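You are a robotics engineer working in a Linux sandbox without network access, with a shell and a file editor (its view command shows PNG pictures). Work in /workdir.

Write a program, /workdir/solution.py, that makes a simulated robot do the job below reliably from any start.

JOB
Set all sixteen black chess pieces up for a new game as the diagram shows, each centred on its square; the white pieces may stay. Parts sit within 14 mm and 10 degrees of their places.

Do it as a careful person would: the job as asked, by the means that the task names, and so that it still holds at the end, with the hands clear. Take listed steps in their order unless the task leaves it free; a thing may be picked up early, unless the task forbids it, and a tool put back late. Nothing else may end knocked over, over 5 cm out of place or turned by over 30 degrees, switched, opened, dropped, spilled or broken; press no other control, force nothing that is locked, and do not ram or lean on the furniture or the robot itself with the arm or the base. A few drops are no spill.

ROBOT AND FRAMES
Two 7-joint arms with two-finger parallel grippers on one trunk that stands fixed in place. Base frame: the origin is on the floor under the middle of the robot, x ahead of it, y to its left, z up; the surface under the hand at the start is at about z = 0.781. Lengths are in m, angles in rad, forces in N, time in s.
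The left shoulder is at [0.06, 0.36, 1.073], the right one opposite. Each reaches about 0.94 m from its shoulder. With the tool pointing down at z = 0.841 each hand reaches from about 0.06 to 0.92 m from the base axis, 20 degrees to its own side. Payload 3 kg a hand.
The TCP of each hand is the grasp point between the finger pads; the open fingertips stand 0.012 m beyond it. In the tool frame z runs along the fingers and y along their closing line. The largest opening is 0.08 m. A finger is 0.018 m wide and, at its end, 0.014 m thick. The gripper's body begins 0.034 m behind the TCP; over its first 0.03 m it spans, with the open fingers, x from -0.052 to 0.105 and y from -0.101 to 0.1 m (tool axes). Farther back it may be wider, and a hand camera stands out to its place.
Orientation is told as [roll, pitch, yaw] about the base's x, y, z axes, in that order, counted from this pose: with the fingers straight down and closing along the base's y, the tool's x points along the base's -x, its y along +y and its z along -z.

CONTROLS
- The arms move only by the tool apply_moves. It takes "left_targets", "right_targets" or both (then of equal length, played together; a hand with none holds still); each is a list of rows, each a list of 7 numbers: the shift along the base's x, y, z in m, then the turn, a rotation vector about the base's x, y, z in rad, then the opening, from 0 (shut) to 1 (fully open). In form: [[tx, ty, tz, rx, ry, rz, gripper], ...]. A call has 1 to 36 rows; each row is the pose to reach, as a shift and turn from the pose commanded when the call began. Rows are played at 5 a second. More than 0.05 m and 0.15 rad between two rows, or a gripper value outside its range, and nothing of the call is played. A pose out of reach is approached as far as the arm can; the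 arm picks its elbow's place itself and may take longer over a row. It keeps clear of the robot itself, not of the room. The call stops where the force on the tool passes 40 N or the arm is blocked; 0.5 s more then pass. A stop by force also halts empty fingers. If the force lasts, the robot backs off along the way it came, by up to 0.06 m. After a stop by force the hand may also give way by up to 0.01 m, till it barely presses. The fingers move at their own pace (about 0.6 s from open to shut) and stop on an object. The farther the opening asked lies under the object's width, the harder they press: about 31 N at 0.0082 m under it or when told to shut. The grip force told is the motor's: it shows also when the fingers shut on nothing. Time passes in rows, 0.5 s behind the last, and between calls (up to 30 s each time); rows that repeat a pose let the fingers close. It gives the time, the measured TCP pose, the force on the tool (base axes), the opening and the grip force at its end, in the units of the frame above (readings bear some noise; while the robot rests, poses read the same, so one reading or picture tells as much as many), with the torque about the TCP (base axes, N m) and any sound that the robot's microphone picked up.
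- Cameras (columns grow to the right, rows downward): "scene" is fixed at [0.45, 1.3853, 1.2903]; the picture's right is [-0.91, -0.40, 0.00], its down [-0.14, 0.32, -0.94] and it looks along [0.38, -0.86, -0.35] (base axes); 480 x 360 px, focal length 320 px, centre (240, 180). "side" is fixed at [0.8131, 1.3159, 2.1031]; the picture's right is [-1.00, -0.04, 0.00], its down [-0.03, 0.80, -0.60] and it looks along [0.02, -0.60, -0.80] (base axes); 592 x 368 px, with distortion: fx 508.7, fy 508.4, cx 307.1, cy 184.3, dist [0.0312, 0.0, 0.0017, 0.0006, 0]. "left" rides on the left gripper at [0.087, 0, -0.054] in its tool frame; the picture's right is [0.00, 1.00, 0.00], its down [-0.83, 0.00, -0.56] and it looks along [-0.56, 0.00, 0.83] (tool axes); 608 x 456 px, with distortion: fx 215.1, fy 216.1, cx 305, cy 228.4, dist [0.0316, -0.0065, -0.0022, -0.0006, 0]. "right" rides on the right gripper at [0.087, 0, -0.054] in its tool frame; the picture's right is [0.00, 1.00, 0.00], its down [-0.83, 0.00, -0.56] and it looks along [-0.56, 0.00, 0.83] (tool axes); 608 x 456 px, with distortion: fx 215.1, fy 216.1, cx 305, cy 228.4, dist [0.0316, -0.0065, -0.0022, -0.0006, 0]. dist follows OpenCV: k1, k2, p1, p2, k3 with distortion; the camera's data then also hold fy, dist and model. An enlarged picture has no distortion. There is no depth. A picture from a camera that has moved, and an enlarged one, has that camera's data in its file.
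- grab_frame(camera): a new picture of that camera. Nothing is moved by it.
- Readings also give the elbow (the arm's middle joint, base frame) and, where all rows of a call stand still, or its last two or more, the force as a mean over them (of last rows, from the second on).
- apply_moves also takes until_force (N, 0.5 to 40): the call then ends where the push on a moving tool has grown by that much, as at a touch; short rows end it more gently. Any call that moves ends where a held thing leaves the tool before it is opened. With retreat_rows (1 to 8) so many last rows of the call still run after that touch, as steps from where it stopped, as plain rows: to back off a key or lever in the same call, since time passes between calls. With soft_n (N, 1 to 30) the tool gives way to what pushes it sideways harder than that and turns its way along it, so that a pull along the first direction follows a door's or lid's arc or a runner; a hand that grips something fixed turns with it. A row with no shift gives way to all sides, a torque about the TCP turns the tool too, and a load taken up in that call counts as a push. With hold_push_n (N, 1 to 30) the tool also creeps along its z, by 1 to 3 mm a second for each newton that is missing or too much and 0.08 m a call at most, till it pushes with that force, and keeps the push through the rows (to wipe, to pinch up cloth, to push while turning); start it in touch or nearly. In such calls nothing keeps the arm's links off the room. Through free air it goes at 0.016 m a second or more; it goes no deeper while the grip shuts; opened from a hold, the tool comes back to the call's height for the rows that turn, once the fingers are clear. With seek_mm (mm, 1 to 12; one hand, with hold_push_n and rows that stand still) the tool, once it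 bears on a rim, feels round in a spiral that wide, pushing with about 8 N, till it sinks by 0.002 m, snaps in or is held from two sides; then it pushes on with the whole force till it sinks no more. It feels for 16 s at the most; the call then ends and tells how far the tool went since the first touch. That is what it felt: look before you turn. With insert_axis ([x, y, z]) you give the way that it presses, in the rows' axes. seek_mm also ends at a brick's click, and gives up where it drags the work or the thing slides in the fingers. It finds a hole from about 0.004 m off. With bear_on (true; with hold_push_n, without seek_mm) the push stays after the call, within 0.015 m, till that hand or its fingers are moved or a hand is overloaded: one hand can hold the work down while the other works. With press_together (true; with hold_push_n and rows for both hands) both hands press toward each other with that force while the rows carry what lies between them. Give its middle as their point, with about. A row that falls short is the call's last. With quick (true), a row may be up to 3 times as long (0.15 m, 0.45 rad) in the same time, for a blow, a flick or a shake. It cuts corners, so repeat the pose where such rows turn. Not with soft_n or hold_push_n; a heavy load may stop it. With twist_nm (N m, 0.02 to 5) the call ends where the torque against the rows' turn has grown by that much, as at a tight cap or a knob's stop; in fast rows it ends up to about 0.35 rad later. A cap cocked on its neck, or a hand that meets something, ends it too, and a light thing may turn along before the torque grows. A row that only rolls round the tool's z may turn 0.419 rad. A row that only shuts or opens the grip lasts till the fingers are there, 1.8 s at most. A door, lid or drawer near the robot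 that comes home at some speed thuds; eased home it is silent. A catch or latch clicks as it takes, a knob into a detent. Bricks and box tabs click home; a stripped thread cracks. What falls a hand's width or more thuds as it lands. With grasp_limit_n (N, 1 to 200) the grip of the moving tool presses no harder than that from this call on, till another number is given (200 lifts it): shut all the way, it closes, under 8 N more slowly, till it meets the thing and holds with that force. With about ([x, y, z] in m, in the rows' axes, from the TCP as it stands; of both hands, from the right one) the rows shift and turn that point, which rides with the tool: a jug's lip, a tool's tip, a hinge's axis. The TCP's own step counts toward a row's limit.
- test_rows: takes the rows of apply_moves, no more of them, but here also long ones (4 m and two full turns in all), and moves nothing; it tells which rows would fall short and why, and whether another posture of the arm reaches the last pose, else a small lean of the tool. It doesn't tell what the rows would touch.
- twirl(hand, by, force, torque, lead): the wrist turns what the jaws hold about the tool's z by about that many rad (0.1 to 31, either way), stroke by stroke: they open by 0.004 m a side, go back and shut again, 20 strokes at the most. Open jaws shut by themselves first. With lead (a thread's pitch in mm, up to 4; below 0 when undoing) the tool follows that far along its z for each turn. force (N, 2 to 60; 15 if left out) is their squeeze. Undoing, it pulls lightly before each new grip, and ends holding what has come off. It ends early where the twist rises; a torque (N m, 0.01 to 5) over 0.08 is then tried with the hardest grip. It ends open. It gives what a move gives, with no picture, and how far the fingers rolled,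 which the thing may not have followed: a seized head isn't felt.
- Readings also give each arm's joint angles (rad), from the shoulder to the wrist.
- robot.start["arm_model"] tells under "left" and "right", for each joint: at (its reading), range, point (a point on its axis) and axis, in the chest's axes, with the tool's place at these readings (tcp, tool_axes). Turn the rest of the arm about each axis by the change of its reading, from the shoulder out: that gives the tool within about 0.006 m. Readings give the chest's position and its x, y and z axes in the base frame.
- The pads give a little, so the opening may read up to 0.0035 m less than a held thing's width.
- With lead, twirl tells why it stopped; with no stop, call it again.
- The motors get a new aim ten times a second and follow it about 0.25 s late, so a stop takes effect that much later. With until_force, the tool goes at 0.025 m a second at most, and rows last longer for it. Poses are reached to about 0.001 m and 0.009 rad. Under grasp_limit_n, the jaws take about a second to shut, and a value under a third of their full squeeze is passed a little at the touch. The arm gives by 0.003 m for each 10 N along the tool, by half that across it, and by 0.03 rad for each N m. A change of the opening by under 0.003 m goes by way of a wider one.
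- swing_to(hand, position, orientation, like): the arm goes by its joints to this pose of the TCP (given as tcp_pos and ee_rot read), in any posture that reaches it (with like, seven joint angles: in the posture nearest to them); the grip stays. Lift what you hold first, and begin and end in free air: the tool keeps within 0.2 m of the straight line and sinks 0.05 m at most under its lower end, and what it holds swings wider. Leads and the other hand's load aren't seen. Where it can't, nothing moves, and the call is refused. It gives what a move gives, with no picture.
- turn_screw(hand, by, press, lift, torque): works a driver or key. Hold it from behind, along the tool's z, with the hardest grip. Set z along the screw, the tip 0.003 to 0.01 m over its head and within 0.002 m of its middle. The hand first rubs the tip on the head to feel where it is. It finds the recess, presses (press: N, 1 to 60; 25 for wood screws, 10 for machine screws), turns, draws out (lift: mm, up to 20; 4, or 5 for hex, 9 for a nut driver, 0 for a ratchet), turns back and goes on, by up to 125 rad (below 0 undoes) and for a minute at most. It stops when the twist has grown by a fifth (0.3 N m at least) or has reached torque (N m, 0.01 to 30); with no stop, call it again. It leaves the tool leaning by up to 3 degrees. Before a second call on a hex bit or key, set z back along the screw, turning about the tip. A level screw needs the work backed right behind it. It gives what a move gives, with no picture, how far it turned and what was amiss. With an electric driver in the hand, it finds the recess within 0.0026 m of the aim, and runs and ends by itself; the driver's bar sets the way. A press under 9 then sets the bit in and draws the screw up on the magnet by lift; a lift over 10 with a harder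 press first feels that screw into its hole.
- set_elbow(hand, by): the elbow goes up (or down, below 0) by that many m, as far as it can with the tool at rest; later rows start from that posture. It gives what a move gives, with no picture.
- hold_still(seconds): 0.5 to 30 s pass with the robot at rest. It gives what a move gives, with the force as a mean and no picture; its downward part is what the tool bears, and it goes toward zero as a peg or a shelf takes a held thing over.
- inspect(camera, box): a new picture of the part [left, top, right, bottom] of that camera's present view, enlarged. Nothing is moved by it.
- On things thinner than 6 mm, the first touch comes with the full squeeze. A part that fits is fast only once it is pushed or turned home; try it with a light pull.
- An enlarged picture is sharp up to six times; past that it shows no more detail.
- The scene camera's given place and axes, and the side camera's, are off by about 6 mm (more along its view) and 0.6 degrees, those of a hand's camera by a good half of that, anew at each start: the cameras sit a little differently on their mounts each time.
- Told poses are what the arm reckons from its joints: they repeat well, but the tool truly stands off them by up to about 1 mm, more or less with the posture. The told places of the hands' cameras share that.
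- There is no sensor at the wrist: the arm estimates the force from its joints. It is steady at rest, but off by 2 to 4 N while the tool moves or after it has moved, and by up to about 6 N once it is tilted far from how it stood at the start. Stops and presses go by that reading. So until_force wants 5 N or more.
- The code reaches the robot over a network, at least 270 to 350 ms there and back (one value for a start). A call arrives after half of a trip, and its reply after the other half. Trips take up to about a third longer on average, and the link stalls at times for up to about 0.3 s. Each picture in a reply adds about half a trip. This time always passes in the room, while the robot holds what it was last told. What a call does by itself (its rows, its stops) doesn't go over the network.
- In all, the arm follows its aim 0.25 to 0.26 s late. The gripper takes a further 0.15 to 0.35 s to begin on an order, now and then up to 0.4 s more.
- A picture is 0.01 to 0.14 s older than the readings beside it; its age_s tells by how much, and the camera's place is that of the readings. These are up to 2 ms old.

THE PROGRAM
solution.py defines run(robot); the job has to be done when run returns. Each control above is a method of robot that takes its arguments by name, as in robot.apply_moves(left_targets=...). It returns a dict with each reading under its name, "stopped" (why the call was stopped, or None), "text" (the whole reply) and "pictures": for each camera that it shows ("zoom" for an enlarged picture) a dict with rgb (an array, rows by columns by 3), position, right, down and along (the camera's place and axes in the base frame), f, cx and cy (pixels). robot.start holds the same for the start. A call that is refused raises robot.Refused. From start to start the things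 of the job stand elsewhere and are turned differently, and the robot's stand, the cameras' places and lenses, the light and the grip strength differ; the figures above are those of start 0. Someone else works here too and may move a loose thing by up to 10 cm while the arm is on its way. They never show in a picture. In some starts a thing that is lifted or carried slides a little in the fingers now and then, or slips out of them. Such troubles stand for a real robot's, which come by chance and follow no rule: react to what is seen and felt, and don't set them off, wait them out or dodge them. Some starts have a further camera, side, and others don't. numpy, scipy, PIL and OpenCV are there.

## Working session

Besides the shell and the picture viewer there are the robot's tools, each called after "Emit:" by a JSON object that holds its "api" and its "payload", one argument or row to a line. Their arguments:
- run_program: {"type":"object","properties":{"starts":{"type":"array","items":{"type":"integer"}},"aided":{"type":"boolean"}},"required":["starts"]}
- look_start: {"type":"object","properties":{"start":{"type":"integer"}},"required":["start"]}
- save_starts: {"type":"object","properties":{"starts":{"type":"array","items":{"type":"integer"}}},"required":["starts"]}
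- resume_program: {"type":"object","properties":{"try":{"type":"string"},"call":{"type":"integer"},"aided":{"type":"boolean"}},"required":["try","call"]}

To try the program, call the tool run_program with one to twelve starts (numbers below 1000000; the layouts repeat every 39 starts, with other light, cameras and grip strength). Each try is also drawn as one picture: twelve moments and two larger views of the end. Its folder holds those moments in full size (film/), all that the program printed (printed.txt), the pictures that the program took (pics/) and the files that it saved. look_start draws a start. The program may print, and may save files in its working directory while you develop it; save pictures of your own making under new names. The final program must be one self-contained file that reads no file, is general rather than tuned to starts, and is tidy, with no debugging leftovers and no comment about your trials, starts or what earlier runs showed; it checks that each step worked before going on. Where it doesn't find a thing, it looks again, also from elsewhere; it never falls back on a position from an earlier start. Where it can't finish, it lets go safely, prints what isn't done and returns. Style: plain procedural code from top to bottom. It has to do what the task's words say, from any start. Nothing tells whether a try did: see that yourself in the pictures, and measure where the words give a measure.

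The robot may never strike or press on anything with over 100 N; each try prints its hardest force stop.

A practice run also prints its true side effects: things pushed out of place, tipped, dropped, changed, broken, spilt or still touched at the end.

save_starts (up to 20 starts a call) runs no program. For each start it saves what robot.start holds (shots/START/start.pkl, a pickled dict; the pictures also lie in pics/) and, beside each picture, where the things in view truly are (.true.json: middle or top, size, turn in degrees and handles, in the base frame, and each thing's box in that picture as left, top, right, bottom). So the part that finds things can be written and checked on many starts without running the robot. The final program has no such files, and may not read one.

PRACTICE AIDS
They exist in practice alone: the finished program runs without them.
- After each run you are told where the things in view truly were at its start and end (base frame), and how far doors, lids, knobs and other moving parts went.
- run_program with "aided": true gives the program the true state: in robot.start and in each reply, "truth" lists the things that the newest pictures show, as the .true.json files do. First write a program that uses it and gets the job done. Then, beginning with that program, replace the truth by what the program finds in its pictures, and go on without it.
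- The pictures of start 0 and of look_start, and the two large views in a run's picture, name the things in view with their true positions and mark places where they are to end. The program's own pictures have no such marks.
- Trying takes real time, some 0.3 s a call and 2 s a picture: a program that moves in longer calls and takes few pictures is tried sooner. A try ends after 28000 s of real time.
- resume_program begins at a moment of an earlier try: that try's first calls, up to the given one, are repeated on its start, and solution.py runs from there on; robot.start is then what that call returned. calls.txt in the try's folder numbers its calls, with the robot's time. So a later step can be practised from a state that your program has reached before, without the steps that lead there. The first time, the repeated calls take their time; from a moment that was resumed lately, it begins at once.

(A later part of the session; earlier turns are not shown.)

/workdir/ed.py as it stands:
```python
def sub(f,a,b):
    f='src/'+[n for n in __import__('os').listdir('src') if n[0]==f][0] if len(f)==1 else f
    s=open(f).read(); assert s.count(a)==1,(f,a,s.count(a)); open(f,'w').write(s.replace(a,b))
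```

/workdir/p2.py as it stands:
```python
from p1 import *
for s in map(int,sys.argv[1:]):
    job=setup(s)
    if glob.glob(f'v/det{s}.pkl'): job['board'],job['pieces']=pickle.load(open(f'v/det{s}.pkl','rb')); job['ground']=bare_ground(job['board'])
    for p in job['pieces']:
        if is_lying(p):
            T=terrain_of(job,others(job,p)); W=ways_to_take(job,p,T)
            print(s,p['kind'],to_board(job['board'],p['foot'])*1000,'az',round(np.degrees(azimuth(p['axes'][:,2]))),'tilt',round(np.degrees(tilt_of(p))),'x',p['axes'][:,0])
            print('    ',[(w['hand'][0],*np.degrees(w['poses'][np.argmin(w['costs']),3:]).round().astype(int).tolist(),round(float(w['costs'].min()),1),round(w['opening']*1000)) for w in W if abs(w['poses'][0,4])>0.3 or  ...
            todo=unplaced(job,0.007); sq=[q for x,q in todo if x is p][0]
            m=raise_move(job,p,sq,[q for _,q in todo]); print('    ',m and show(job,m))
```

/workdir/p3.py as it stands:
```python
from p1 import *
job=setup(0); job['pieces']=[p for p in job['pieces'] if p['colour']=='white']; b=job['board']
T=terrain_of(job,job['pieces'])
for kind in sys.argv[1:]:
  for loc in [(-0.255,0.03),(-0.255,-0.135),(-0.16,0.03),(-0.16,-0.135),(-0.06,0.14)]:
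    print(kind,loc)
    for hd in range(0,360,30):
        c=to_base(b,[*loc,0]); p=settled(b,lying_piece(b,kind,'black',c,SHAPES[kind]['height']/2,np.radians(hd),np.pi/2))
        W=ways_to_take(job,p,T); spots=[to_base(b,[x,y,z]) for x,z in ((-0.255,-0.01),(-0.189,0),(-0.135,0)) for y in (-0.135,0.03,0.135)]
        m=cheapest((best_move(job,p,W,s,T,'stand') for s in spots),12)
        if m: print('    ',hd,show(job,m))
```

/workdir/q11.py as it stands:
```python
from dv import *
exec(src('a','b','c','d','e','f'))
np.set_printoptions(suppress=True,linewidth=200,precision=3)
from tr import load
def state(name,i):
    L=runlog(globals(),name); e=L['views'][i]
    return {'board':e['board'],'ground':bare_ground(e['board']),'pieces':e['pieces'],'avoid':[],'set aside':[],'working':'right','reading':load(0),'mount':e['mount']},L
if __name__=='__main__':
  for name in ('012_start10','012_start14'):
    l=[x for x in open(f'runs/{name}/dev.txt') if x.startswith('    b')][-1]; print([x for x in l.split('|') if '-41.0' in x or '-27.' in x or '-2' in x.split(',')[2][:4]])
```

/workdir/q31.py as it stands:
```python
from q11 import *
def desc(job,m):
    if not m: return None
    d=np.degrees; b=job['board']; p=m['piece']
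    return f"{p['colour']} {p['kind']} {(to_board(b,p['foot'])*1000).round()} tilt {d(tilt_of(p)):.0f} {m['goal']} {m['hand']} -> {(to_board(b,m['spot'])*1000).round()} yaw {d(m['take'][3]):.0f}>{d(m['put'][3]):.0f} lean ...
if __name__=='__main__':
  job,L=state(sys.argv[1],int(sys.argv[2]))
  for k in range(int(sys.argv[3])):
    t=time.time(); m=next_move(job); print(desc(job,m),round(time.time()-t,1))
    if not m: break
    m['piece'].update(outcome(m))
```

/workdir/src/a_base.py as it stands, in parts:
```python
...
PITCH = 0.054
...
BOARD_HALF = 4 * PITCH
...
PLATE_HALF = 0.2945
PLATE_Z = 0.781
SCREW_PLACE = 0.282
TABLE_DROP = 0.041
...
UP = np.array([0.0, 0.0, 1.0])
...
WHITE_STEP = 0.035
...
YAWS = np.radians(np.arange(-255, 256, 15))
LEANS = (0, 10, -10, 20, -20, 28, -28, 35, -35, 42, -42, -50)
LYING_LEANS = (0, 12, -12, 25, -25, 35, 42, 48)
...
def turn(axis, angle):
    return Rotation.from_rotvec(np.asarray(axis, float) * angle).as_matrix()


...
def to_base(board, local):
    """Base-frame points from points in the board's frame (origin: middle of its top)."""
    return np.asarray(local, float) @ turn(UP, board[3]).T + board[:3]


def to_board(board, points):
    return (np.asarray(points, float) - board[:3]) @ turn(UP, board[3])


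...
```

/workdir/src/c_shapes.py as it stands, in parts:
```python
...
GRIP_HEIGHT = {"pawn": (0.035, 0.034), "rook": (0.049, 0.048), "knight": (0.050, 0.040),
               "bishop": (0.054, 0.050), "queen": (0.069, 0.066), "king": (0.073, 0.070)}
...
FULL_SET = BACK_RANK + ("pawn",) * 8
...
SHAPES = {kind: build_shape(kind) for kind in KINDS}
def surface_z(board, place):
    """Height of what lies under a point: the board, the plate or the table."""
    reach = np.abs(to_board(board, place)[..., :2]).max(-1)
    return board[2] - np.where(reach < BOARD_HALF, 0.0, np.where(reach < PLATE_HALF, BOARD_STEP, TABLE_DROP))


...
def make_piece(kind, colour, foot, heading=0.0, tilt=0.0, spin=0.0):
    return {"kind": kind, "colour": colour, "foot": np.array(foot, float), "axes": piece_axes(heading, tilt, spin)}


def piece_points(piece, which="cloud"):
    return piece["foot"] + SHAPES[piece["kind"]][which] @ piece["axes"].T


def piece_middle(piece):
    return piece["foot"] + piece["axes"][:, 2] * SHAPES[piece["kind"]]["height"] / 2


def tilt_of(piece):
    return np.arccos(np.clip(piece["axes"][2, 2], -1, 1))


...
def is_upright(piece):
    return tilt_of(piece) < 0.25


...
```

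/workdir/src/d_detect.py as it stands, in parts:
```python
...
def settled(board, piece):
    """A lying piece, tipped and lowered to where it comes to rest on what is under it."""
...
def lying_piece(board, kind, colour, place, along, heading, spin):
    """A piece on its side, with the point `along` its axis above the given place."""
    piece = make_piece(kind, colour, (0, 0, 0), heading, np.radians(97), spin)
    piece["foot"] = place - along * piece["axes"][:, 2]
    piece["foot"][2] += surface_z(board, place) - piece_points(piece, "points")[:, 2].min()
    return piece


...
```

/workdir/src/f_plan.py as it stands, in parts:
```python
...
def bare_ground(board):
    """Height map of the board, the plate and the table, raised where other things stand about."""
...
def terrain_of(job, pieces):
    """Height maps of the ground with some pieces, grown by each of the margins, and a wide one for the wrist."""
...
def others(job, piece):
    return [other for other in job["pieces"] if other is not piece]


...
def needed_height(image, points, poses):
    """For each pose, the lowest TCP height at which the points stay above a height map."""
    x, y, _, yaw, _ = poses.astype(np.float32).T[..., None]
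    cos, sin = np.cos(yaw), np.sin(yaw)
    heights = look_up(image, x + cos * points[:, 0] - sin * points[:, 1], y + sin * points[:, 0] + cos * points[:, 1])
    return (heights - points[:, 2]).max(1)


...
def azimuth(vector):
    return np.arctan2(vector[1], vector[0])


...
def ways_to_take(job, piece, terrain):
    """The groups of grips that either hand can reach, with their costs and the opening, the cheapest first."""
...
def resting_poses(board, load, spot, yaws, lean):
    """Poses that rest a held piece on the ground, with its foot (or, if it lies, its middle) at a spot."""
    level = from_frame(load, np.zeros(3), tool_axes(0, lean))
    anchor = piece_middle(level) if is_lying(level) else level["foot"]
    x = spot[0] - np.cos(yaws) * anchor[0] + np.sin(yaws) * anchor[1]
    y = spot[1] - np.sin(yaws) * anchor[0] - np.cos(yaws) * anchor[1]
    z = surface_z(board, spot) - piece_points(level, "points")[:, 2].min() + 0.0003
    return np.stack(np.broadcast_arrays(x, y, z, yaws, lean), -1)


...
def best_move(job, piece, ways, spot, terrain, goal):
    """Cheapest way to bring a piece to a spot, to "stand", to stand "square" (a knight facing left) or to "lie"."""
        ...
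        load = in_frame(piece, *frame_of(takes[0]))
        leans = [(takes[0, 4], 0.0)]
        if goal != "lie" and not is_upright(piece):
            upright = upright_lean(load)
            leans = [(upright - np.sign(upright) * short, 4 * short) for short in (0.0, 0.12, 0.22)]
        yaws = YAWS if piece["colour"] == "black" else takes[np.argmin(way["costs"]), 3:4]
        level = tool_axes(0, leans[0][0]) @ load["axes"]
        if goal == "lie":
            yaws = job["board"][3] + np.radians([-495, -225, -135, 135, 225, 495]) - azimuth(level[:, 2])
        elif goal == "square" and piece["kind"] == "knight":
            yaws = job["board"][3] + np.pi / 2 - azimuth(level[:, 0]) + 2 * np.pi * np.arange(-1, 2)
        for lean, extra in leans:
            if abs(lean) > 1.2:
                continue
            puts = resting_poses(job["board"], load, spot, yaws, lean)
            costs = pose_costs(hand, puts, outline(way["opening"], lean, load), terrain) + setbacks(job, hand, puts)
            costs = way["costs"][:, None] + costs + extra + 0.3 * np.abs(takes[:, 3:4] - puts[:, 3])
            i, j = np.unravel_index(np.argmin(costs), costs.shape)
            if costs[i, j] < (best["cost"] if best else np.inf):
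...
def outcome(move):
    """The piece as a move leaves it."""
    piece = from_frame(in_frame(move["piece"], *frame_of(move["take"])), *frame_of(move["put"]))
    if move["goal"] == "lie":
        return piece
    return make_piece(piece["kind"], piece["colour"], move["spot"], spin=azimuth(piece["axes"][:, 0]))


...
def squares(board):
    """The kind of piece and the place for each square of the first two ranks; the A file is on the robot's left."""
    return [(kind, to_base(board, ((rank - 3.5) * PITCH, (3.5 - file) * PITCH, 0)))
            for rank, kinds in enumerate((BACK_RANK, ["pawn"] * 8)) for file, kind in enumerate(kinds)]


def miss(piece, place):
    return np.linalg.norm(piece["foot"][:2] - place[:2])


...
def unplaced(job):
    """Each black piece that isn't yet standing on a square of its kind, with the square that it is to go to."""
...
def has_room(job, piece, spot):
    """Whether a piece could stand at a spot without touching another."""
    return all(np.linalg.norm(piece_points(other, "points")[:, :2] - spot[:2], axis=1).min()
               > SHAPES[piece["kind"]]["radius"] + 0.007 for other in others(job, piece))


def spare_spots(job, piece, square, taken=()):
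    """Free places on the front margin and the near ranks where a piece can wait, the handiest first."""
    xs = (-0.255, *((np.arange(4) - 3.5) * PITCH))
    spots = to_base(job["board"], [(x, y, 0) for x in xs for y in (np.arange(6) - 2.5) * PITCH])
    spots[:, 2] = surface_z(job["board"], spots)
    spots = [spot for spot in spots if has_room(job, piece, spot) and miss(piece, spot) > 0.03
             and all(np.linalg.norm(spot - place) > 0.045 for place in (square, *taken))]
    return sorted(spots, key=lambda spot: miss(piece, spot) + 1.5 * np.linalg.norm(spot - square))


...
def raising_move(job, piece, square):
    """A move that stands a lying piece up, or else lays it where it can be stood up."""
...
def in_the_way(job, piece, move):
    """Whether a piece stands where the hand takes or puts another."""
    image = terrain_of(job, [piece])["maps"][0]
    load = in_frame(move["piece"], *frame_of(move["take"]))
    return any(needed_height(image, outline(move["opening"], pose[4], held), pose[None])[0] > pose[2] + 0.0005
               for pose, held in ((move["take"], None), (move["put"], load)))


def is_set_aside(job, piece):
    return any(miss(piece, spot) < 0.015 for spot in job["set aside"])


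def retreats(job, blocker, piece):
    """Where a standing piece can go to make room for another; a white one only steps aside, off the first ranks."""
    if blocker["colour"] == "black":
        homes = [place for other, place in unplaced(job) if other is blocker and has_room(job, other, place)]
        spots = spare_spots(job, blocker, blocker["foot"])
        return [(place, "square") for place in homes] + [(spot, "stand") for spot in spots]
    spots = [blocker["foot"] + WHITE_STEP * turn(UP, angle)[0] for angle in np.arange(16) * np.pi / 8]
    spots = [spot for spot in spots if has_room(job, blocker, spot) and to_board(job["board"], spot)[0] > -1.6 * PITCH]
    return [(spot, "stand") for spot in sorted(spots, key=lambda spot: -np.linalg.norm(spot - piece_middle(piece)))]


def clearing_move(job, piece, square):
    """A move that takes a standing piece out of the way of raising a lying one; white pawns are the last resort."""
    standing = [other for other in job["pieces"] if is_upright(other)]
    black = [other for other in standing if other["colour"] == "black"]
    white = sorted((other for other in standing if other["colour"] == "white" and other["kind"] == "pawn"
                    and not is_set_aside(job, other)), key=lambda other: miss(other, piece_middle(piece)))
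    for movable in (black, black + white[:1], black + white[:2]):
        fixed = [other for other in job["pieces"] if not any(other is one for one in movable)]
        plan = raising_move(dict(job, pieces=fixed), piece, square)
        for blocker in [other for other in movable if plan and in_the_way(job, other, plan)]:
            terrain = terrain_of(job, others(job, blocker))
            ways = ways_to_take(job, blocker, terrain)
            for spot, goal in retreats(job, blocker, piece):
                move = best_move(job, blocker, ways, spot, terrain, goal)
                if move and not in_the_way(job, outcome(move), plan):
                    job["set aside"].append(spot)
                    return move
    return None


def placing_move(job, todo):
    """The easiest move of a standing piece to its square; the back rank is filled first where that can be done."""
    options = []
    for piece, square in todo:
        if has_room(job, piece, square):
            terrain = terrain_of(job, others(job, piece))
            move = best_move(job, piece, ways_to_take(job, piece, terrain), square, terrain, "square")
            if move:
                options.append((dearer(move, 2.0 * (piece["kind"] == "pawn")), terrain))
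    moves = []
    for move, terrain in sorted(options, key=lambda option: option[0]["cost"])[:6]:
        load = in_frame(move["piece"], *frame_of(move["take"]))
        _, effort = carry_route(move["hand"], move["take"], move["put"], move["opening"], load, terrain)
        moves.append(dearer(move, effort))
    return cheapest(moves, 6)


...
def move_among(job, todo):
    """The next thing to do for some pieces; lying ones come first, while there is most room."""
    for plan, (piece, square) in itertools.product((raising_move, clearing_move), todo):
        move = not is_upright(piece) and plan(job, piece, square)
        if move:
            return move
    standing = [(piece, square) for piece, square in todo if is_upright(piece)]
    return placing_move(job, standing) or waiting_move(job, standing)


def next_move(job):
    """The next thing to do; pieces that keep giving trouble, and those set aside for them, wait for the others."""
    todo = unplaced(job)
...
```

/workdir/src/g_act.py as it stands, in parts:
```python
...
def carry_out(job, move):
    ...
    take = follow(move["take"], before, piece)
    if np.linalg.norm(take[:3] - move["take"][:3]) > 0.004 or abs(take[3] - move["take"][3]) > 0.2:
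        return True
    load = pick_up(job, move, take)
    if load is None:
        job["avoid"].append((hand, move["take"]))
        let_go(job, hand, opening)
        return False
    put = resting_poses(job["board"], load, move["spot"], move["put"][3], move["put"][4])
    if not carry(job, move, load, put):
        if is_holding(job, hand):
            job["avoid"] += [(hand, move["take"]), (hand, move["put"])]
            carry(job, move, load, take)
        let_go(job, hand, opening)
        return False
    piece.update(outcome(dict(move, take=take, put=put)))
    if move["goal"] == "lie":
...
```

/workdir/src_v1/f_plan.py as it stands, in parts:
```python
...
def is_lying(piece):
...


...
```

```bash
cd /workdir; python - <<'E'
from ed import sub
s=open('src/f_plan.py').read()
a=s.index('def is_set_aside'); z=s.index('def placing_move')
s=s[:a]+'''def is_set_aside(job, piece):
    return any(miss(piece, spot) < 0.015 for spot in job["set aside"])


def can_be_cleared(piece):
    return piece["colour"] == "black" and is_upright(piece)


def clearing_move(job, piece, square):
    """A move that takes a standing black piece out of the way of raising a lying one."""
    fixed = [other for other in job["pieces"] if not can_be_cleared(other)]
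    plan = raising_move(dict(job, pieces=fixed), piece, square)
    for blocker in [other for other in filter(can_be_cleared, job["pieces"]) if plan and in_the_way(job, other, plan)]:
        terrain = terrain_of(job, others(job, blocker))
        ways = ways_to_take(job, blocker, terrain)
        goals = [(place, "square") for other, place in unplaced(job)
                 if other is blocker and has_room(job, other, place)]
        goals += [(spot, "stand") for spot in spare_spots(job, blocker, blocker["foot"])]
        for spot, goal in goals:
            move = best_move(job, blocker, ways, spot, terrain, goal)
            if move and not in_the_way(job, outcome(move), plan):
                job["set aside"].append(spot)
                return move
    return None


def white_step(job, piece, square):
    """A single small step of a white pawn that lets the hand get at a lying piece; the pawn isn't turned."""
    middle = piece_middle(piece)
    near = [other for other in job["pieces"] if (other["colour"], other["kind"]) == ("white", "pawn")
            and miss(other, middle) < 0.07 and not is_set_aside(job, other)]
    for pawn in sorted(near, key=lambda other: miss(other, middle)):
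        terrain = terrain_of(job, others(job, pawn))
        ways = ways_to_take(job, pawn, terrain)
        fixed = [other for other in others(job, pawn) if not can_be_cleared(other)]
        spots = [pawn["foot"] + WHITE_STEP * turn(UP, angle)[0] for angle in np.arange(16) * np.pi / 8]
        for spot in sorted(spots, key=lambda spot: -np.linalg.norm(spot - middle)):
            free = has_room(job, pawn, spot) and to_board(job["board"], spot)[0] > -1.6 * PITCH
            move = free and best_move(job, pawn, ways, spot, terrain, "stand")
            if move and raising_move(dict(job, pieces=fixed + [outcome(move)]), piece, square):
                job["set aside"].append(spot)
                return move
    return None


'''+s[z:]
open('src/f_plan.py','w').write(s)
sub('f','itertools.product((raising_move, clearing_move), todo)','itertools.product((raising_move, clearing_move, white_step), todo)')
E
python q31.py 016_start57 50 6
```

```text
None 2.2
```

```bash
cd /workdir; python - <<'E'
from ed import sub
sub('f','''        fixed = [other for other in others(job, pawn) if not can_be_cleared(other)]
''','')
sub('f','''    for pawn in sorted(near,''','''    fixed = [other for other in job["pieces"] if not (can_be_cleared(other) or any(other is pawn for pawn in near))]
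    for pawn in sorted(near,''')
E
python q31.py 016_start57 50 7
```

```text
white pawn [-75. -23.   0.] tilt 0 stand right -> [-76.  12.   0.] yaw -60>-60 lean -20>-20 cost 1.1 2.6
white pawn [-27. -82.   0.] tilt 0 stand right -> [  -3. -107.    0.] yaw 0>0 lean 0>0 cost 0.1 2.0
black king [-190.  -26.    0.] tilt 0 stand right -> [-255.  -81.  -10.] yaw -15>-15 lean -10>-10 cost 0.2 2.5
black queen [-188.   27.    0.] tilt 0 stand right -> [-255.   81.  -10.] yaw 0>0 lean -10>-10 cost 0.2 2.7
black pawn [-137.   27.    0.] tilt 0 stand right -> [-81.  81.   0.] yaw 75>60 lean 0>0 cost 0.5 1.9
black pawn [-136. -136.    1.] tilt 7 stand right -> [-135.  -81.    0.] yaw 135>150 lean 10>10 cost 0.6 2.0
black pawn [-138.  -26.    0.] tilt 0 stand right -> [ -81. -135.    0.] yaw 45>45 lean 0>0 cost 0.2 2.2
```

```bash
cd /workdir; python - <<'E'
from ed import sub
sub('f','''def clearing_move(job, piece, square):
    """A move that takes a standing black piece out of the way of raising a lying one."""
    fixed = [other for other in job["pieces"] if not can_be_cleared(other)]
    plan = raising_move(dict(job, pieces=fixed), piece, square)
    for blocker in [other for other in filter(can_be_cleared, job["pieces"]) if plan and in_the_way(job, other, plan)]:
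''','''def blockers_of(job, piece, square):
    """A move that raises a lying piece, and as few standing black ones as have to make way for it."""
    fixed = [other for other in job["pieces"] if not can_be_cleared(other)]
    plan, blockers = raising_move(dict(job, pieces=fixed), piece, square), []
    standing = [other for other in job["pieces"] if plan and can_be_cleared(other)]
    for other in sorted(standing, key=lambda other: (not is_set_aside(job, other), -miss(other, piece["foot"]))):
        detour = raising_move(dict(job, pieces=fixed + [other]), piece, square)
        (fixed if detour else blockers).append(other)
        plan = detour or plan
    return plan, blockers


def clearing_move(job, piece, square):
    """A move that takes a standing black piece out of the way of raising a lying one."""
    plan, blockers = blockers_of(job, piece, square)
    for blocker in blockers:
''')
E
python q31.py 016_start57 50 12
```

```text
white pawn [-75. -23.   0.] tilt 0 stand right -> [-76.  12.   0.] yaw -60>-60 lean -20>-20 cost 1.1 2.3
white pawn [-27. -82.   0.] tilt 0 stand right -> [  -3. -107.    0.] yaw 0>0 lean 0>0 cost 0.1 2.4
black pawn [-135.   80.    0.] tilt 0 stand right -> [-81.  81.   0.] yaw 0>0 lean 0>0 cost 1.2 16.9
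black pawn [-137.   27.    0.] tilt 0 stand right -> [-135.   81.    0.] yaw 15>-15 lean -20>-20 cost 1.6 18.3
black rook [-188. -188.    0.] tilt 0 stand right -> [-255. -135.  -10.] yaw 45>45 lean -10>-10 cost 0.4 15.9
black queen [-188.   27.    0.] tilt 0 stand right -> [-255.   81.  -10.] yaw 45>45 lean -10>-10 cost 0.3 22.3
black knight [-189. -135.    0.] tilt 0 stand right -> [-255.  -81.  -10.] yaw 90>45 lean -10>-10 cost 0.8 19.4
black pawn [-135.   81.    0.] tilt 0 stand right -> [-189.   27.    0.] yaw 15>90 lean 0>0 cost 1.6 21.0
black pawn [-136. -136.    1.] tilt 7 stand right -> [-189. -135.    0.] yaw -45>-45 lean -10>-10 cost 0.4 23.0
black pawn [-138.  -26.    0.] tilt 0 stand right -> [-135.  -81.    0.] yaw 0>0 lean -10>-10 cost 0.2 16.5
black pawn [-76. -60.  14.] tilt 100 lie right -> [-27. -27.   0.] yaw 37>135 lean 10>10 cost 23.8 0.3
black pawn [-12. -42.  14.] tilt 100 stand right -> [-255.  135.  -10.] yaw -45>135 lean 25>-62 cost 14.3 1.1
```

```bash
cd /workdir; cat > q32.py <<'E'
from q31 import *
job0,L=state('016_start57',50)
whites=[(p['kind'],to_board(job0['board'],p['foot'])) for p in job0['pieces'] if p['colour']=='white']
def full(x0,y0,skip):
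    b=np.array([x0,y0,0.791,0.0]); P=[make_piece(k,'black',s,spin=np.pi/2) for i,(k,s) in enumerate(squares(b)) if i!=skip]
    P+=[make_piece(k,'white',to_base(b,f)) for k,f in whites]
    return dict(job0,board=b,ground=bare_ground(b),pieces=P,avoid=[])
def at(b,x,y):
    s=to_base(b,(x,y,0)); s[2]=surface_z(b,s); return s
ST=[(-.255,y) for y in (-.255,-.189,-.135,-.081,.081,.135,.189,.255)]+[(x,s*.255) for x in (-.189,-.135,-.081,-.04) for s in (1,-1)]
if __name__=='__main__':
  kind=sys.argv[1]; skip={'pawn':12,'knight':6,'king':4,'rook':0}[kind]
  LAY=[((-.255,y),h) for y in (-.24,-.135,.135,.24) for h in (-135,180,135)]+[((x,s*.255),s*h) for x in (-.2,-.135,-.06) for s in (-1,1) for h in (60,90,120)]
  res={}
  for x0,y0 in ((.8,-.1),(.8,0),(.8,.1),(.85,0)):
    job=full(x0,y0,skip); b=job['board']; ter=terrain_of(job,job['pieces'])
    for (xy,h) in LAY:
        p=settled(b,lying_piece(b,kind,'black',at(b,*xy),SHAPES[kind]['height']/2,np.radians(h),np.pi/2))
        W=ways_to_take(job,p,ter)
        M=[(m['cost'],s) for s in ST for m in [best_move(job,p,W,at(b,*s),ter,'stand')] if m]
        res.setdefault((xy,h),[]).append(f"{min(M)[0]:4.1f} {str(min(M)[1]):17s}" if M else ' -'.ljust(22))
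  for k,v in res.items():
    if any(x.strip()!='-' for x in v): print(str(k).ljust(24),*v)
E
(python q32.py pawn > o1.txt & python q32.py knight > o2.txt; wait); cat o1.txt; echo; cat o2.txt
```

```text
((-0.255, -0.24), -135)   -                      -                     12.8 (-0.189, -0.255)   -                    
((-0.255, -0.24), 180)    9.8 (-0.255, -0.189)   7.6 (-0.255, -0.189)   8.9 (-0.255, -0.189)   7.4 (-0.255, -0.189) 
((-0.255, -0.24), 135)   12.8 (-0.255, -0.081)   9.5 (-0.255, -0.255)   8.8 (-0.255, -0.255)   9.5 (-0.255, -0.255) 
((-0.255, -0.135), -135)  -                      8.3 (-0.255, -0.255)  13.4 (-0.189, -0.255)   7.8 (-0.255, -0.255) 
((-0.255, -0.135), 180)   7.7 (-0.255, -0.081)   9.0 (-0.255, -0.135)   -                      8.7 (-0.255, -0.135) 
((-0.255, -0.135), 135)   7.5 (-0.255, -0.255)   6.9 (-0.189, -0.255)   6.5 (-0.189, -0.255)   6.9 (-0.189, -0.255) 
((-0.255, 0.135), -135)   9.3 (-0.255, -0.189)  11.6 (-0.255, -0.255)  17.1 (-0.189, -0.255)  10.1 (-0.255, -0.255) 
((-0.255, 0.135), 180)   11.8 (-0.189, -0.255)   8.5 (-0.255, 0.135)    7.2 (-0.255, 0.081)    8.2 (-0.255, 0.135)  
((-0.255, 0.135), 135)    6.9 (-0.189, -0.255)   6.8 (-0.189, -0.255)   -                      6.8 (-0.189, -0.255) 
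((-0.255, 0.24), -135)   13.8 (-0.255, -0.189)  15.4 (-0.255, -0.255)   -                     14.8 (-0.255, -0.255) 
((-0.2, -0.255), -60)     5.3 (-0.189, -0.255)   5.4 (-0.189, -0.255)   5.3 (-0.255, -0.189)   5.3 (-0.189, -0.255) 
((-0.2, -0.255), -90)     5.3 (-0.189, -0.255)   5.5 (-0.189, -0.255)   5.7 (-0.189, -0.255)   5.4 (-0.189, -0.255) 
((-0.2, -0.255), -120)    6.2 (-0.189, -0.255)   7.5 (-0.189, -0.255)   9.9 (-0.189, -0.255)   7.1 (-0.189, -0.255) 
((-0.135, -0.255), -60)   5.3 (-0.135, -0.255)   5.3 (-0.135, -0.255)   5.3 (-0.04, -0.255)    5.3 (-0.135, -0.255) 
((-0.135, -0.255), -90)   5.2 (-0.135, -0.255)   5.3 (-0.135, -0.255)   5.5 (-0.135, -0.255)   5.4 (-0.135, -0.255) 
((-0.135, -0.255), -120)  5.8 (-0.135, -0.255)   6.9 (-0.135, -0.255)   8.4 (-0.135, -0.255)   6.6 (-0.135, -0.255) 
((-0.06, -0.255), -60)    5.5 (-0.081, -0.255)   5.3 (-0.04, -0.255)    5.2 (-0.04, -0.255)    8.2 (-0.135, -0.255) 
((-0.06, -0.255), -90)    5.4 (-0.081, -0.255)   5.2 (-0.04, -0.255)    5.0 (-0.04, -0.255)    5.1 (-0.04, -0.255)  
((-0.06, -0.255), -120)   5.7 (-0.081, -0.255)   6.5 (-0.04, -0.255)    7.4 (-0.04, -0.255)    6.1 (-0.04, -0.255)  

((-0.255, -0.24), -135)   -                      -                      9.5 (-0.081, -0.255)   -                    
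((-0.255, -0.24), 180)   10.0 (-0.255, -0.189)   7.5 (-0.255, -0.189)   8.8 (-0.255, -0.189)   7.1 (-0.255, -0.189) 
((-0.255, -0.24), 135)   12.7 (-0.255, -0.081)   6.0 (-0.255, -0.255)   5.2 (-0.255, -0.255)   6.0 (-0.255, -0.255) 
((-0.255, -0.135), -135)  -                      8.1 (-0.255, -0.255)   9.8 (-0.255, 0.189)    7.7 (-0.255, -0.255) 
((-0.255, -0.135), 180)   7.6 (-0.255, -0.081)   8.9 (-0.255, -0.135)   -                      8.4 (-0.255, -0.135) 
((-0.255, -0.135), 135)   6.5 (-0.255, -0.255)   5.8 (-0.189, -0.255)   5.4 (-0.189, -0.255)   5.8 (-0.189, -0.255) 
((-0.255, 0.135), -135)  12.6 (-0.255, -0.189)  13.9 (-0.255, -0.255)  12.8 (-0.255, 0.189)   13.4 (-0.255, -0.255) 
((-0.255, 0.135), 180)   11.7 (-0.135, -0.255)   8.5 (-0.255, 0.135)    7.1 (-0.255, 0.081)    8.1 (-0.255, 0.135)  
((-0.255, 0.135), 135)    6.8 (-0.189, -0.255)   6.7 (-0.189, -0.255)   9.9 (-0.189, -0.255)   6.7 (-0.189, -0.255) 
((-0.255, 0.24), 180)     8.3 (-0.255, 0.189)    7.0 (-0.255, 0.189)    -                      6.7 (-0.255, 0.189)  
((-0.2, -0.255), -60)     5.3 (-0.189, -0.255)   5.3 (-0.189, -0.255)   5.4 (-0.189, -0.255)   5.3 (-0.189, -0.255) 
((-0.2, -0.255), -90)     5.3 (-0.189, -0.255)   5.4 (-0.189, -0.255)   5.6 (-0.189, -0.255)   5.3 (-0.189, -0.255) 
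((-0.2, -0.255), -120)    6.1 (-0.189, -0.255)   7.4 (-0.189, -0.255)   9.8 (-0.189, -0.255)   7.0 (-0.189, -0.255) 
((-0.135, -0.255), -60)   5.2 (-0.135, -0.255)   5.2 (-0.04, -0.255)    5.1 (-0.04, -0.255)    5.2 (-0.04, -0.255)  
((-0.135, -0.255), -90)   5.1 (-0.135, -0.255)   5.2 (-0.04, -0.255)    5.3 (-0.04, -0.255)    5.2 (-0.04, -0.255)  
((-0.135, -0.255), -120)  5.8 (-0.135, -0.255)   6.8 (-0.135, -0.255)   8.3 (-0.135, -0.255)   6.6 (-0.135, -0.255) 
((-0.06, -0.255), -60)    5.4 (-0.081, -0.255)   5.1 (-0.04, -0.255)    5.1 (-0.04, -0.255)    8.2 (-0.135, -0.255) 
((-0.06, -0.255), -90)    4.8 (-0.04, -0.255)    4.7 (-0.04, -0.255)    4.7 (-0.04, -0.255)    4.8 (-0.04, -0.255)  
((-0.06, -0.255), -120)   5.3 (-0.04, -0.255)    6.0 (-0.04, -0.255)    7.1 (-0.04, -0.255)    5.7 (-0.04, -0.255)  
```

```bash
cd /workdir; python - <<'E'
from ed import sub
s=open('src/f_plan.py').read()
a=s.index('def can_be_cleared'); z=s.index('def placing_move')
s=s[:a]+'''def without(job, pieces):
    return dict(job, pieces=[other for other in job["pieces"] if not any(other is one for one in pieces)])


def standing_near(job, piece, reach, colour):
    """The upright pieces of a colour about a piece that haven't been set aside yet, the nearest first."""
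    near = [other for other in job["pieces"] if other["colour"] == colour and is_upright(other)
            and miss(other, piece_middle(piece)) < reach and not is_set_aside(job, other)]
    return sorted(near, key=lambda other: miss(other, piece_middle(piece)))


def clearing_move(job, piece, square):
    """A move that takes a standing black piece out of the way of raising a lying one."""
    for reach in (0.05, 0.08, 0.12, np.inf):
        near = standing_near(job, piece, reach, "black")
        plan = near and raising_move(without(job, near), piece, square)
        for blocker in [other for other in near if plan and in_the_way(job, other, plan)]:
            terrain = terrain_of(job, others(job, blocker))
            ways = ways_to_take(job, blocker, terrain)
            goals = [(place, "square") for other, place in unplaced(job)
                     if other is blocker and has_room(job, other, place)]
            goals += [(spot, "stand") for spot in spare_spots(job, blocker, blocker["foot"])]
            for spot, goal in goals:
                move = best_move(job, blocker, ways, spot, terrain, goal)
                if move and not in_the_way(job, outcome(move), plan):
                    return dict(move, aside=True)
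    return None


def white_step(job, piece, square):
    """A single small step of a white pawn that helps the hand get at a lying piece; the pawn isn't turned."""
    pawns = [other for other in standing_near(job, piece, 0.07, "white") if other["kind"] == "pawn"]
    rest = without(job, pawns + standing_near(job, piece, np.inf, "black"))["pieces"]
    for pawn in pawns:
        terrain = terrain_of(job, others(job, pawn))
        ways = ways_to_take(job, pawn, terrain)
        spots = [pawn["foot"] + WHITE_STEP * turn(UP, angle)[0] for angle in np.arange(16) * np.pi / 8]
        for spot in sorted(spots, key=lambda spot: -np.linalg.norm(spot - piece_middle(piece))):
            free = has_room(job, pawn, spot) and to_board(job["board"], spot)[0] > -1.6 * PITCH
            move = free and best_move(job, pawn, ways, spot, terrain, "stand")
            if move and raising_move(dict(job, pieces=rest + [outcome(move)]), piece, square):
                return dict(move, aside=True)
    return None


'''+s[z:]
open('src/f_plan.py','w').write(s)
sub('g','''    put = resting_poses(job["board"], load,''','''    if move.get("aside"):
        job["set aside"].append(move["spot"])
    put = resting_poses(job["board"], load,''')
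sub('f','''    """Free places on the front margin and the near ranks where a piece can wait, the handiest first."""
    xs = (-0.255, *((np.arange(4) - 3.5) * PITCH))
    spots = to_base(job["board"], [(x, y, 0) for x in xs for y in (np.arange(6) - 2.5) * PITCH])
''','''    """Free places on the near ranks and the front and right margins where a piece can wait, the handiest first."""
    ranks, files = (np.arange(4) - 3.5) * PITCH, (np.arange(6) - 2.5) * PITCH
    places = [*itertools.product((-MARGIN_MIDDLE, *ranks), files), *itertools.product(ranks[:3], [-MARGIN_MIDDLE])]
    spots = to_base(job["board"], [(x, y, 0) for x, y in places])
''')
sub('a','PLATE_Z = 0.781\n','MARGIN_MIDDLE = (BOARD_HALF + PLATE_HALF) / 2\nPLATE_Z = 0.781\n')
sub('f','''            yaws = job["board"][3] + np.radians([-495, -225, -135, 135, 225, 495]) - azimuth(level[:, 2])
''','''            headings = np.radians([-80] if to_board(job["board"], spot)[1] < -BOARD_HALF else [-135, 135])
            yaws = job["board"][3] + (headings + WINDINGS[:, None]).ravel() - azimuth(level[:, 2])
''')
sub('f','azimuth(level[:, 0]) + 2 * np.pi * np.arange(-1, 2)','azimuth(level[:, 0]) + WINDINGS')
sub('a','LEANS = (0, 10,','WINDINGS = 2 * np.pi * np.arange(-1, 2)\nLEANS = (0, 10,')
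sub('f','anchor = piece_middle(level) if is_lying(level) else level["foot"]','anchor = level["foot"] + 0.028 * is_lying(level) * level["axes"][:, 2]')
sub('f','(or, if it lies, its middle)','(or, if it lies, its stem)')
E
sed -i "s/    m\['piece'\].update(outcome(m))/    m['piece'].update(outcome(m)); job['set aside']+=[m['spot']]*bool(m.get('aside'))/" q31.py; grep -n "set aside" p1.py p2.py p3.py; python q31.py 016_start57 50 8; python q31.py 016_start62 18 3
```

```text
p1.py:8:    d=load(s); job={'reading':d,'mount':{h:np.zeros(6) for h in HANDS},'avoid':[],'set aside':[],'working':'right'}
white pawn [-75. -23.   0.] tilt 0 stand right -> [-76.  12.   0.] yaw -60>-60 lean -20>-20 cost 1.1 3.3
white pawn [-27. -82.   0.] tilt 0 stand right -> [  -3. -107.    0.] yaw 0>0 lean 0>0 cost 0.1 2.0
black pawn [-138.  -26.    0.] tilt 0 stand right -> [-135.  -81.    0.] yaw -15>0 lean -20>-20 cost 0.8 0.4
black pawn [-137.   27.    0.] tilt 0 stand right -> [-81.  81.   0.] yaw 0>0 lean 0>0 cost 1.2 2.3
black pawn [-136. -136.    1.] tilt 7 stand right -> [ -81. -135.    0.] yaw -45>-45 lean -10>-10 cost 0.3 1.9
black queen [-188.   27.    0.] tilt 0 stand right -> [-255.   81.  -10.] yaw 45>45 lean -10>-10 cost 0.3 1.8
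black pawn [-135.   80.    0.] tilt 0 stand right -> [-189.   27.    0.] yaw 15>90 lean 0>0 cost 1.6 1.2
black knight [-189. -135.    0.] tilt 0 stand right -> [-255. -135.  -10.] yaw 90>60 lean -10>-10 cost 0.8 1.2
black knight [ -4. 249.   5.] tilt 106 lie left -> [-189.   81.    0.] yaw -86>-45 lean 0>0 cost 12.7 1.2
black knight [-170.   62.   22.] tilt 106 stand right -> [-135. -255.  -10.] yaw 135>135 lean -42>51 cost 8.6 0.4
black rook [-17.  74.   0.] tilt 0 square right -> [-189.  189.    0.] yaw 0>-15 lean 10>10 cost 2.2 1.7
```

```bash
cd /workdir; cat > q33.py <<'E'
from q31 import *
job,L=state('016_start57',50)
for k in range(2):
    m=next_move(job); m['piece'].update(outcome(m)); job['set aside'].append(m['spot'])
print([(p['colour'][0]+p['kind'],(to_board(job['board'],p['foot'])*1000).round()[:2].tolist()) for p in job['pieces']])
p=[p for p in job['pieces'] if is_lying(p)][0]; ter=terrain_of(job,others(job,p)); W=ways_to_take(job,p,ter)
for w in W: print(w['hand'],w['costs'].round(1),np.degrees(w['poses'][0,3:]).round(),round(w['opening'],3))
for o in others(job,p):
    n=len(ways_to_take(job,p,terrain_of(job,[o])))
    if n<len(ways_to_take(job,p,terrain_of(job,[]))): print(o['colour'],o['kind'],(to_board(job['board'],o['foot'])*1000).round(),n)
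for s in spare_spots(job,p,p['foot']):
    m=best_move(job,p,W,s,ter,'lie'); print(desc(job,m))
E
python q33.py
```

```text
[('bking', [-190.0, -26.0]), ('bqueen', [-188.0, 27.0]), ('bbishop', [-190.0, 80.0]), ('bknight', [-189.0, 135.0]), ('bknight', [-189.0, -135.0]), ('bbishop', [-190.0, -81.0]), ('bpawn', [-137.0, 27.0]), ('bpawn', [-136.0, -136.0]), ('bpawn', [-135.0, 80.0]), ('bpawn', [-135.0, 136.0]), ('bpawn', [-135.0, 189.0]), ('bpawn', [-136.0, -188.0]), ('brook', [-190.0, 187.0]), ('brook', [-188.0, -188.0]), ('bpawn', [-138.0, -26.0]), ('bpawn', [-76.0, -60.0]), ('wknight', [82.0, 82.0]), ('wknight', [84.0, -151.0]), ('wpawn', [134.0, 83.0]), ('wpawn', [137.0, -133.0]), ('wpawn', [-76.0, 12.0]), ('wpawn', [-3.0, -107.0]), ('wpawn', [134.0, 134.0]), ('wpawn', [137.0, 28.0]), ('wpawn', [134.0, -79.0])]
black pawn [-137.   27.    0.] 2
black pawn [-136. -136.    1.] 9
black pawn [-138.  -26.    0.] 9
white pawn [-76.  12.   0.] 4
white pawn [  -3. -107.    0.] 1
None
None
None
None
None
None
None
None
None
None
None
None
None
None
None
None
None
None
None
```

```bash
cd /workdir; python - <<'E'
from ed import sub
sub('f','''    choices = [(GRIP_HEIGHT[piece["kind"]][1], lean) for lean in LYING_LEANS] + [(0.004, lean) for lean in LEANS[:5]]
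    for (along, lean), flip in itertools.product(choices, (0, 1)):
''','''    choices = [(GRIP_HEIGHT[piece["kind"]][1], 0.0, lean) for lean in LYING_LEANS]
    choices += [(0.004, 0.0075, lean) for lean in LEANS[:5]]
    for (along, lift, lean), flip in itertools.product(choices, (0, 1)):
''')
sub('f','max(place[2], needed_height(','max(place[2] + lift, needed_height(')
sub('f','"""Groups of poses that take a lying piece by its head or its base, with the hand just clear of the ground."""','"""Groups of poses that take a lying piece by its head, or with the fingertips by its base, clear of the ground."""')
E
python q31.py 016_start57 50 6
```

```text
white pawn [-75. -23.   0.] tilt 0 stand right -> [-76.  12.   0.] yaw -60>-60 lean -20>-20 cost 1.1 3.1
white pawn [-27. -82.   0.] tilt 0 stand right -> [  -3. -107.    0.] yaw 0>0 lean 0>0 cost 0.1 2.4
black pawn [-76. -60.  14.] tilt 100 lie right -> [ -81. -255.  -10.] yaw 37>-80 lean 10>10 cost 17.8 0.9
black pawn [ -86. -228.    4.] tilt 100 stand right -> [-135. -255.  -10.] yaw 100>-30 lean 42>-45 cost 6.9 0.6
black pawn [-135. -255.  -10.] tilt 0 square right -> [-135.  -81.    0.] yaw 0>0 lean -10>-10 cost 4.5 0.2
None 0.0
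```

```bash
cd /workdir; cat > q34.py <<'E'
from q32 import *
def case(seed):
    r=np.random.default_rng(seed); x0=.85 if r.random()<.05 else .8; y0=r.uniform(-.1,.1); skip=int(r.integers(16))
    job=full(x0,y0,skip); job['set aside']=[]; b=job['board']; kind=FULL_SET[skip]
    while True:
        xy=r.uniform((-.28,-.28),(.06,.28)); p=settled(b,lying_piece(b,kind,'black',at(b,*xy),.02,r.uniform(-3.14,3.14),r.choice([-1,1,1,-1,0])*np.pi/2))
        pts=piece_points(p); 
        if abs(to_board(b,p['foot'])[:2]).max()>.285: continue
        if all(cKDTree(piece_points(o)).query(pts)[0].min()>.002 for o in job['pieces'] if miss(o,p['foot'])<.13): break
    job['pieces'].append(p); return job,p
def play(seed,verbose=False):
    job,p=case(seed); d=f"{seed} y0 {job['board'][1]:.2f} {p['kind']} {(to_board(job['board'],p['foot'])*1000).round()} az {np.degrees(azimuth(p['axes'][:,2])):.0f} tilt {np.degrees(tilt_of(p)):.0f}"; s=''; t=time.time()
    for k in range(25):
        m=next_move(job)
        if verbose: print(desc(job,m))
        if not m: break
        s+='W' if m['piece']['colour']=='white' else 'c' if m.get('aside') else {'lie':'L','stand':'s','square':'q'}[m['goal']] if m['piece'] is not p else {'lie':'L','stand':'S','square':'Q'}[m['goal']]
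        m['piece'].update(outcome(m)); job['set aside']+=[m['spot']]*bool(m.get('aside'))
        if m['goal']=='lie': job['avoid'].append((m['hand'],m['put']))
    print(d,s,'STUCK' if unplaced(job) else 'ok',round(time.time()-t),flush=True)
if __name__=='__main__':
    if len(sys.argv)==2: play(int(sys.argv[1]),True)
    else:
        for s in range(int(sys.argv[1]),int(sys.argv[2])): play(s)
E
(timeout 560 python q34.py 0 50 > o1.txt & timeout 560 python q34.py 50 100 > o2.txt; wait); cat o1.txt o2.txt | awk '{print $(NF-2),$(NF-1)}' | sort | uniq -c | sort -rn | head -40; grep -h STUCK o1.txt o2.txt
```

```text
     31 LSQ ok
     15 SQ ok
      6 ccLSQqq ok
      5 100 STUCK
      4 S ok
      4 LS ok
      3 cLSq ok
      3 cLSQq ok
      2 cccccLSQqqqqq ok
      2 99 STUCK
      2 98 STUCK
      2 97 STUCK
      2 95 STUCK
      1 ccqcqcqcqcqcqcqcqcqcqcqcq STUCK
      1 ccqcccccccccqcqcqcqcqcqcq STUCK
      1 ccccqcLSQqqq ok
      1 cccccqcqcqcqcqcqcqcqcqcqc STUCK
      1 cccccccLSSSSSSSSSSSSSSSSS STUCK
      1 ccccccSQqqqqqq ok
      1 cccccLSqqqqq ok
      1 cccccLSQqqqq ok
      1 ccccLSQqqqq ok
      1 cccWcqccqcqcqcqcqcqcqcqcq STUCK
      1 cccSqqq ok
      1 cccSQqqq ok
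      1 cccLSqqq ok
      1 cccLSSSSSSSSSSSSSSSSSSSSS STUCK
      1 ccSSSSSSSSSSSSSSSSSSSSSSS STUCK
      1 ccLSSSSSSSSSSSSSSSSSSSSSS STUCK
      1 cLSSSSSSSSSSSSSSSSSSSSSSS STUCK
      1 LSSQ ok
      1 82 STUCK
1 y0 0.09 rook [ 25. -96.  15.] az -28 tilt 95  STUCK 0
18 y0 0.04 pawn [-270.  255.    4.] az 23 tilt 100  STUCK 0
23 y0 0.03 king [-229.   70.    8.] az 127 tilt 97 ccLSSSSSSSSSSSSSSSSSSSSSS STUCK 8
29 y0 0.00 queen [ 8. 64. 17.] az 174 tilt 97 cccccccLSSSSSSSSSSSSSSSSS STUCK 36
38 y0 -0.05 knight [-45. 247.   5.] az -166 tilt 99  STUCK 0
39 y0 0.01 pawn [-211. -159.   14.] az 158 tilt 112 cccLSSSSSSSSSSSSSSSSSSSSS STUCK 13
41 y0 0.05 pawn [-10. 211.  14.] az -54 tilt 100  STUCK 4
44 y0 -0.05 pawn [  62. -205.   14.] az 129 tilt 100  STUCK 0
46 y0 -0.08 pawn [-52. 253.   4.] az -149 tilt 100  STUCK 0
50 y0 0.07 pawn [  39. -163.   14.] az 53 tilt 100 ccqcqcqcqcqcqcqcqcqcqcqcq STUCK 58
53 y0 0.04 pawn [  27. -238.    4.] az 60 tilt 82  STUCK 0
55 y0 0.07 queen [-22. 259.   7.] az -156 tilt 97  STUCK 0
57 y0 -0.01 pawn [35. 12. 14.] az 52 tilt 100  STUCK 0
60 y0 -0.09 pawn [ 38. 197.  14.] az 18 tilt 100 ccqcccccccccqcqcqcqcqcqcq STUCK 60
61 y0 0.05 rook [ 66. 269.   5.] az -111 tilt 95  STUCK 0
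66 y0 0.04 pawn [-264.  -30.    4.] az -14 tilt 100 cLSSSSSSSSSSSSSSSSSSSSSSS STUCK 7
72 y0 -0.10 knight [-248.  139.    5.] az -68 tilt 99  STUCK 0
78 y0 0.08 knight [   5. -160.   15.] az 77 tilt 99 cccWcqccqcqcqcqcqcqcqcqcq STUCK 38
85 y0 -0.01 pawn [-112.  194.   14.] az 105 tilt 109 cccccqcqcqcqcqcqcqcqcqcqc STUCK 97
86 y0 -0.06 bishop [  30. -195.   15.] az -35 tilt 98  STUCK 0
93 y0 0.01 king [ 52. -53.  18.] az 95 tilt 97  STUCK 0
96 y0 0.05 queen [-121.   -0.   17.] az 67 tilt 97 ccSSSSSSSSSSSSSSSSSSSSSSS STUCK 7
99 y0 0.01 bishop [  29. -124.   15.] az -69 tilt 98  STUCK 0
```

```bash
cd /workdir; for s in 66 96 23; do python q34.py $s | head -7 | cut -c1-130; echo; done
```

```text
black king [-189.  -27.    0.] tilt 0 stand left -> [-135.   81.    0.] yaw 0>0 lean 0>0 cost 0.5
black pawn [-264.  -30.    4.] tilt 100 lie right -> [ -81. -255.  -10.] yaw 166>100 lean -10>-10 cost 13.8
black pawn [ -86. -228.    4.] tilt 100 stand right -> [-135. -255.  -10.] yaw 100>-30 lean 42>-45 cost 6.9
black pawn [-135. -255.  -10.] tilt 0 stand right -> [-81. -81.   0.] yaw -15>-15 lean -10>-10 cost 0.2
black pawn [-81. -81.   0.] tilt 0 stand left -> [-27.  27.   0.] yaw -45>-45 lean 10>10 cost 0.9
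black pawn [-27.  27.   0.] tilt 0 stand left -> [-27.  81.   0.] yaw 30>30 lean 10>10 cost 0.8
black pawn [-27.  81.   0.] tilt 0 stand left -> [-81.  81.   0.] yaw -30>-30 lean 0>0 cost 0.6

black pawn [-135.   27.    0.] tilt 0 stand left -> [-189.   27.    0.] yaw -30>60 lean -20>-20 cost 8.8
black pawn [-135.   81.    0.] tilt 0 stand left -> [-27.  81.   0.] yaw 0>0 lean 0>0 cost 1.6
black queen [-121.   -0.   17.] tilt 97 stand left -> [-135.   27.    0.] yaw -113>45 lean 25>-59 cost 11.3
black queen [-135.   27.    0.] tilt 0 stand right -> [-255.   81.  -10.] yaw 0>0 lean 0>0 cost 0.0
black queen [-255.   81.  -10.] tilt 0 stand right -> [-135.   27.    0.] yaw 0>0 lean 0>0 cost 0.0
black queen [-135.   27.    0.] tilt 0 stand right -> [-255.   81.  -10.] yaw 0>0 lean 0>0 cost 0.0
black queen [-255.   81.  -10.] tilt 0 stand right -> [-135.   27.    0.] yaw 0>0 lean 0>0 cost 0.0

black bishop [-189.   81.    0.] tilt 0 stand right -> [-189.  -27.    0.] yaw 45>45 lean 0>0 cost 0.2
black knight [-189.  135.    0.] tilt 0 stand left -> [-81. 135.   0.] yaw -90>-90 lean -10>-10 cost 1.0
black king [-229.   70.    8.] tilt 97 lie right -> [-135. -255.  -10.] yaw 127>-80 lean -20>-20 cost 13.7
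black king [-140. -228.    8.] tilt 97 stand right -> [ -81. -255.  -10.] yaw 100>90 lean 42>-42 cost 6.1
black king [ -81. -255.  -10.] tilt 0 stand right -> [ -81. -135.    0.] yaw 0>0 lean 0>0 cost 0.0
black king [ -81. -135.    0.] tilt 0 stand right -> [-81. -81.   0.] yaw 0>0 lean 0>0 cost 0.0
black king [-81. -81.   0.] tilt 0 stand right -> [ -81. -135.    0.] yaw 0>0 lean 0>0 cost 0.0
```

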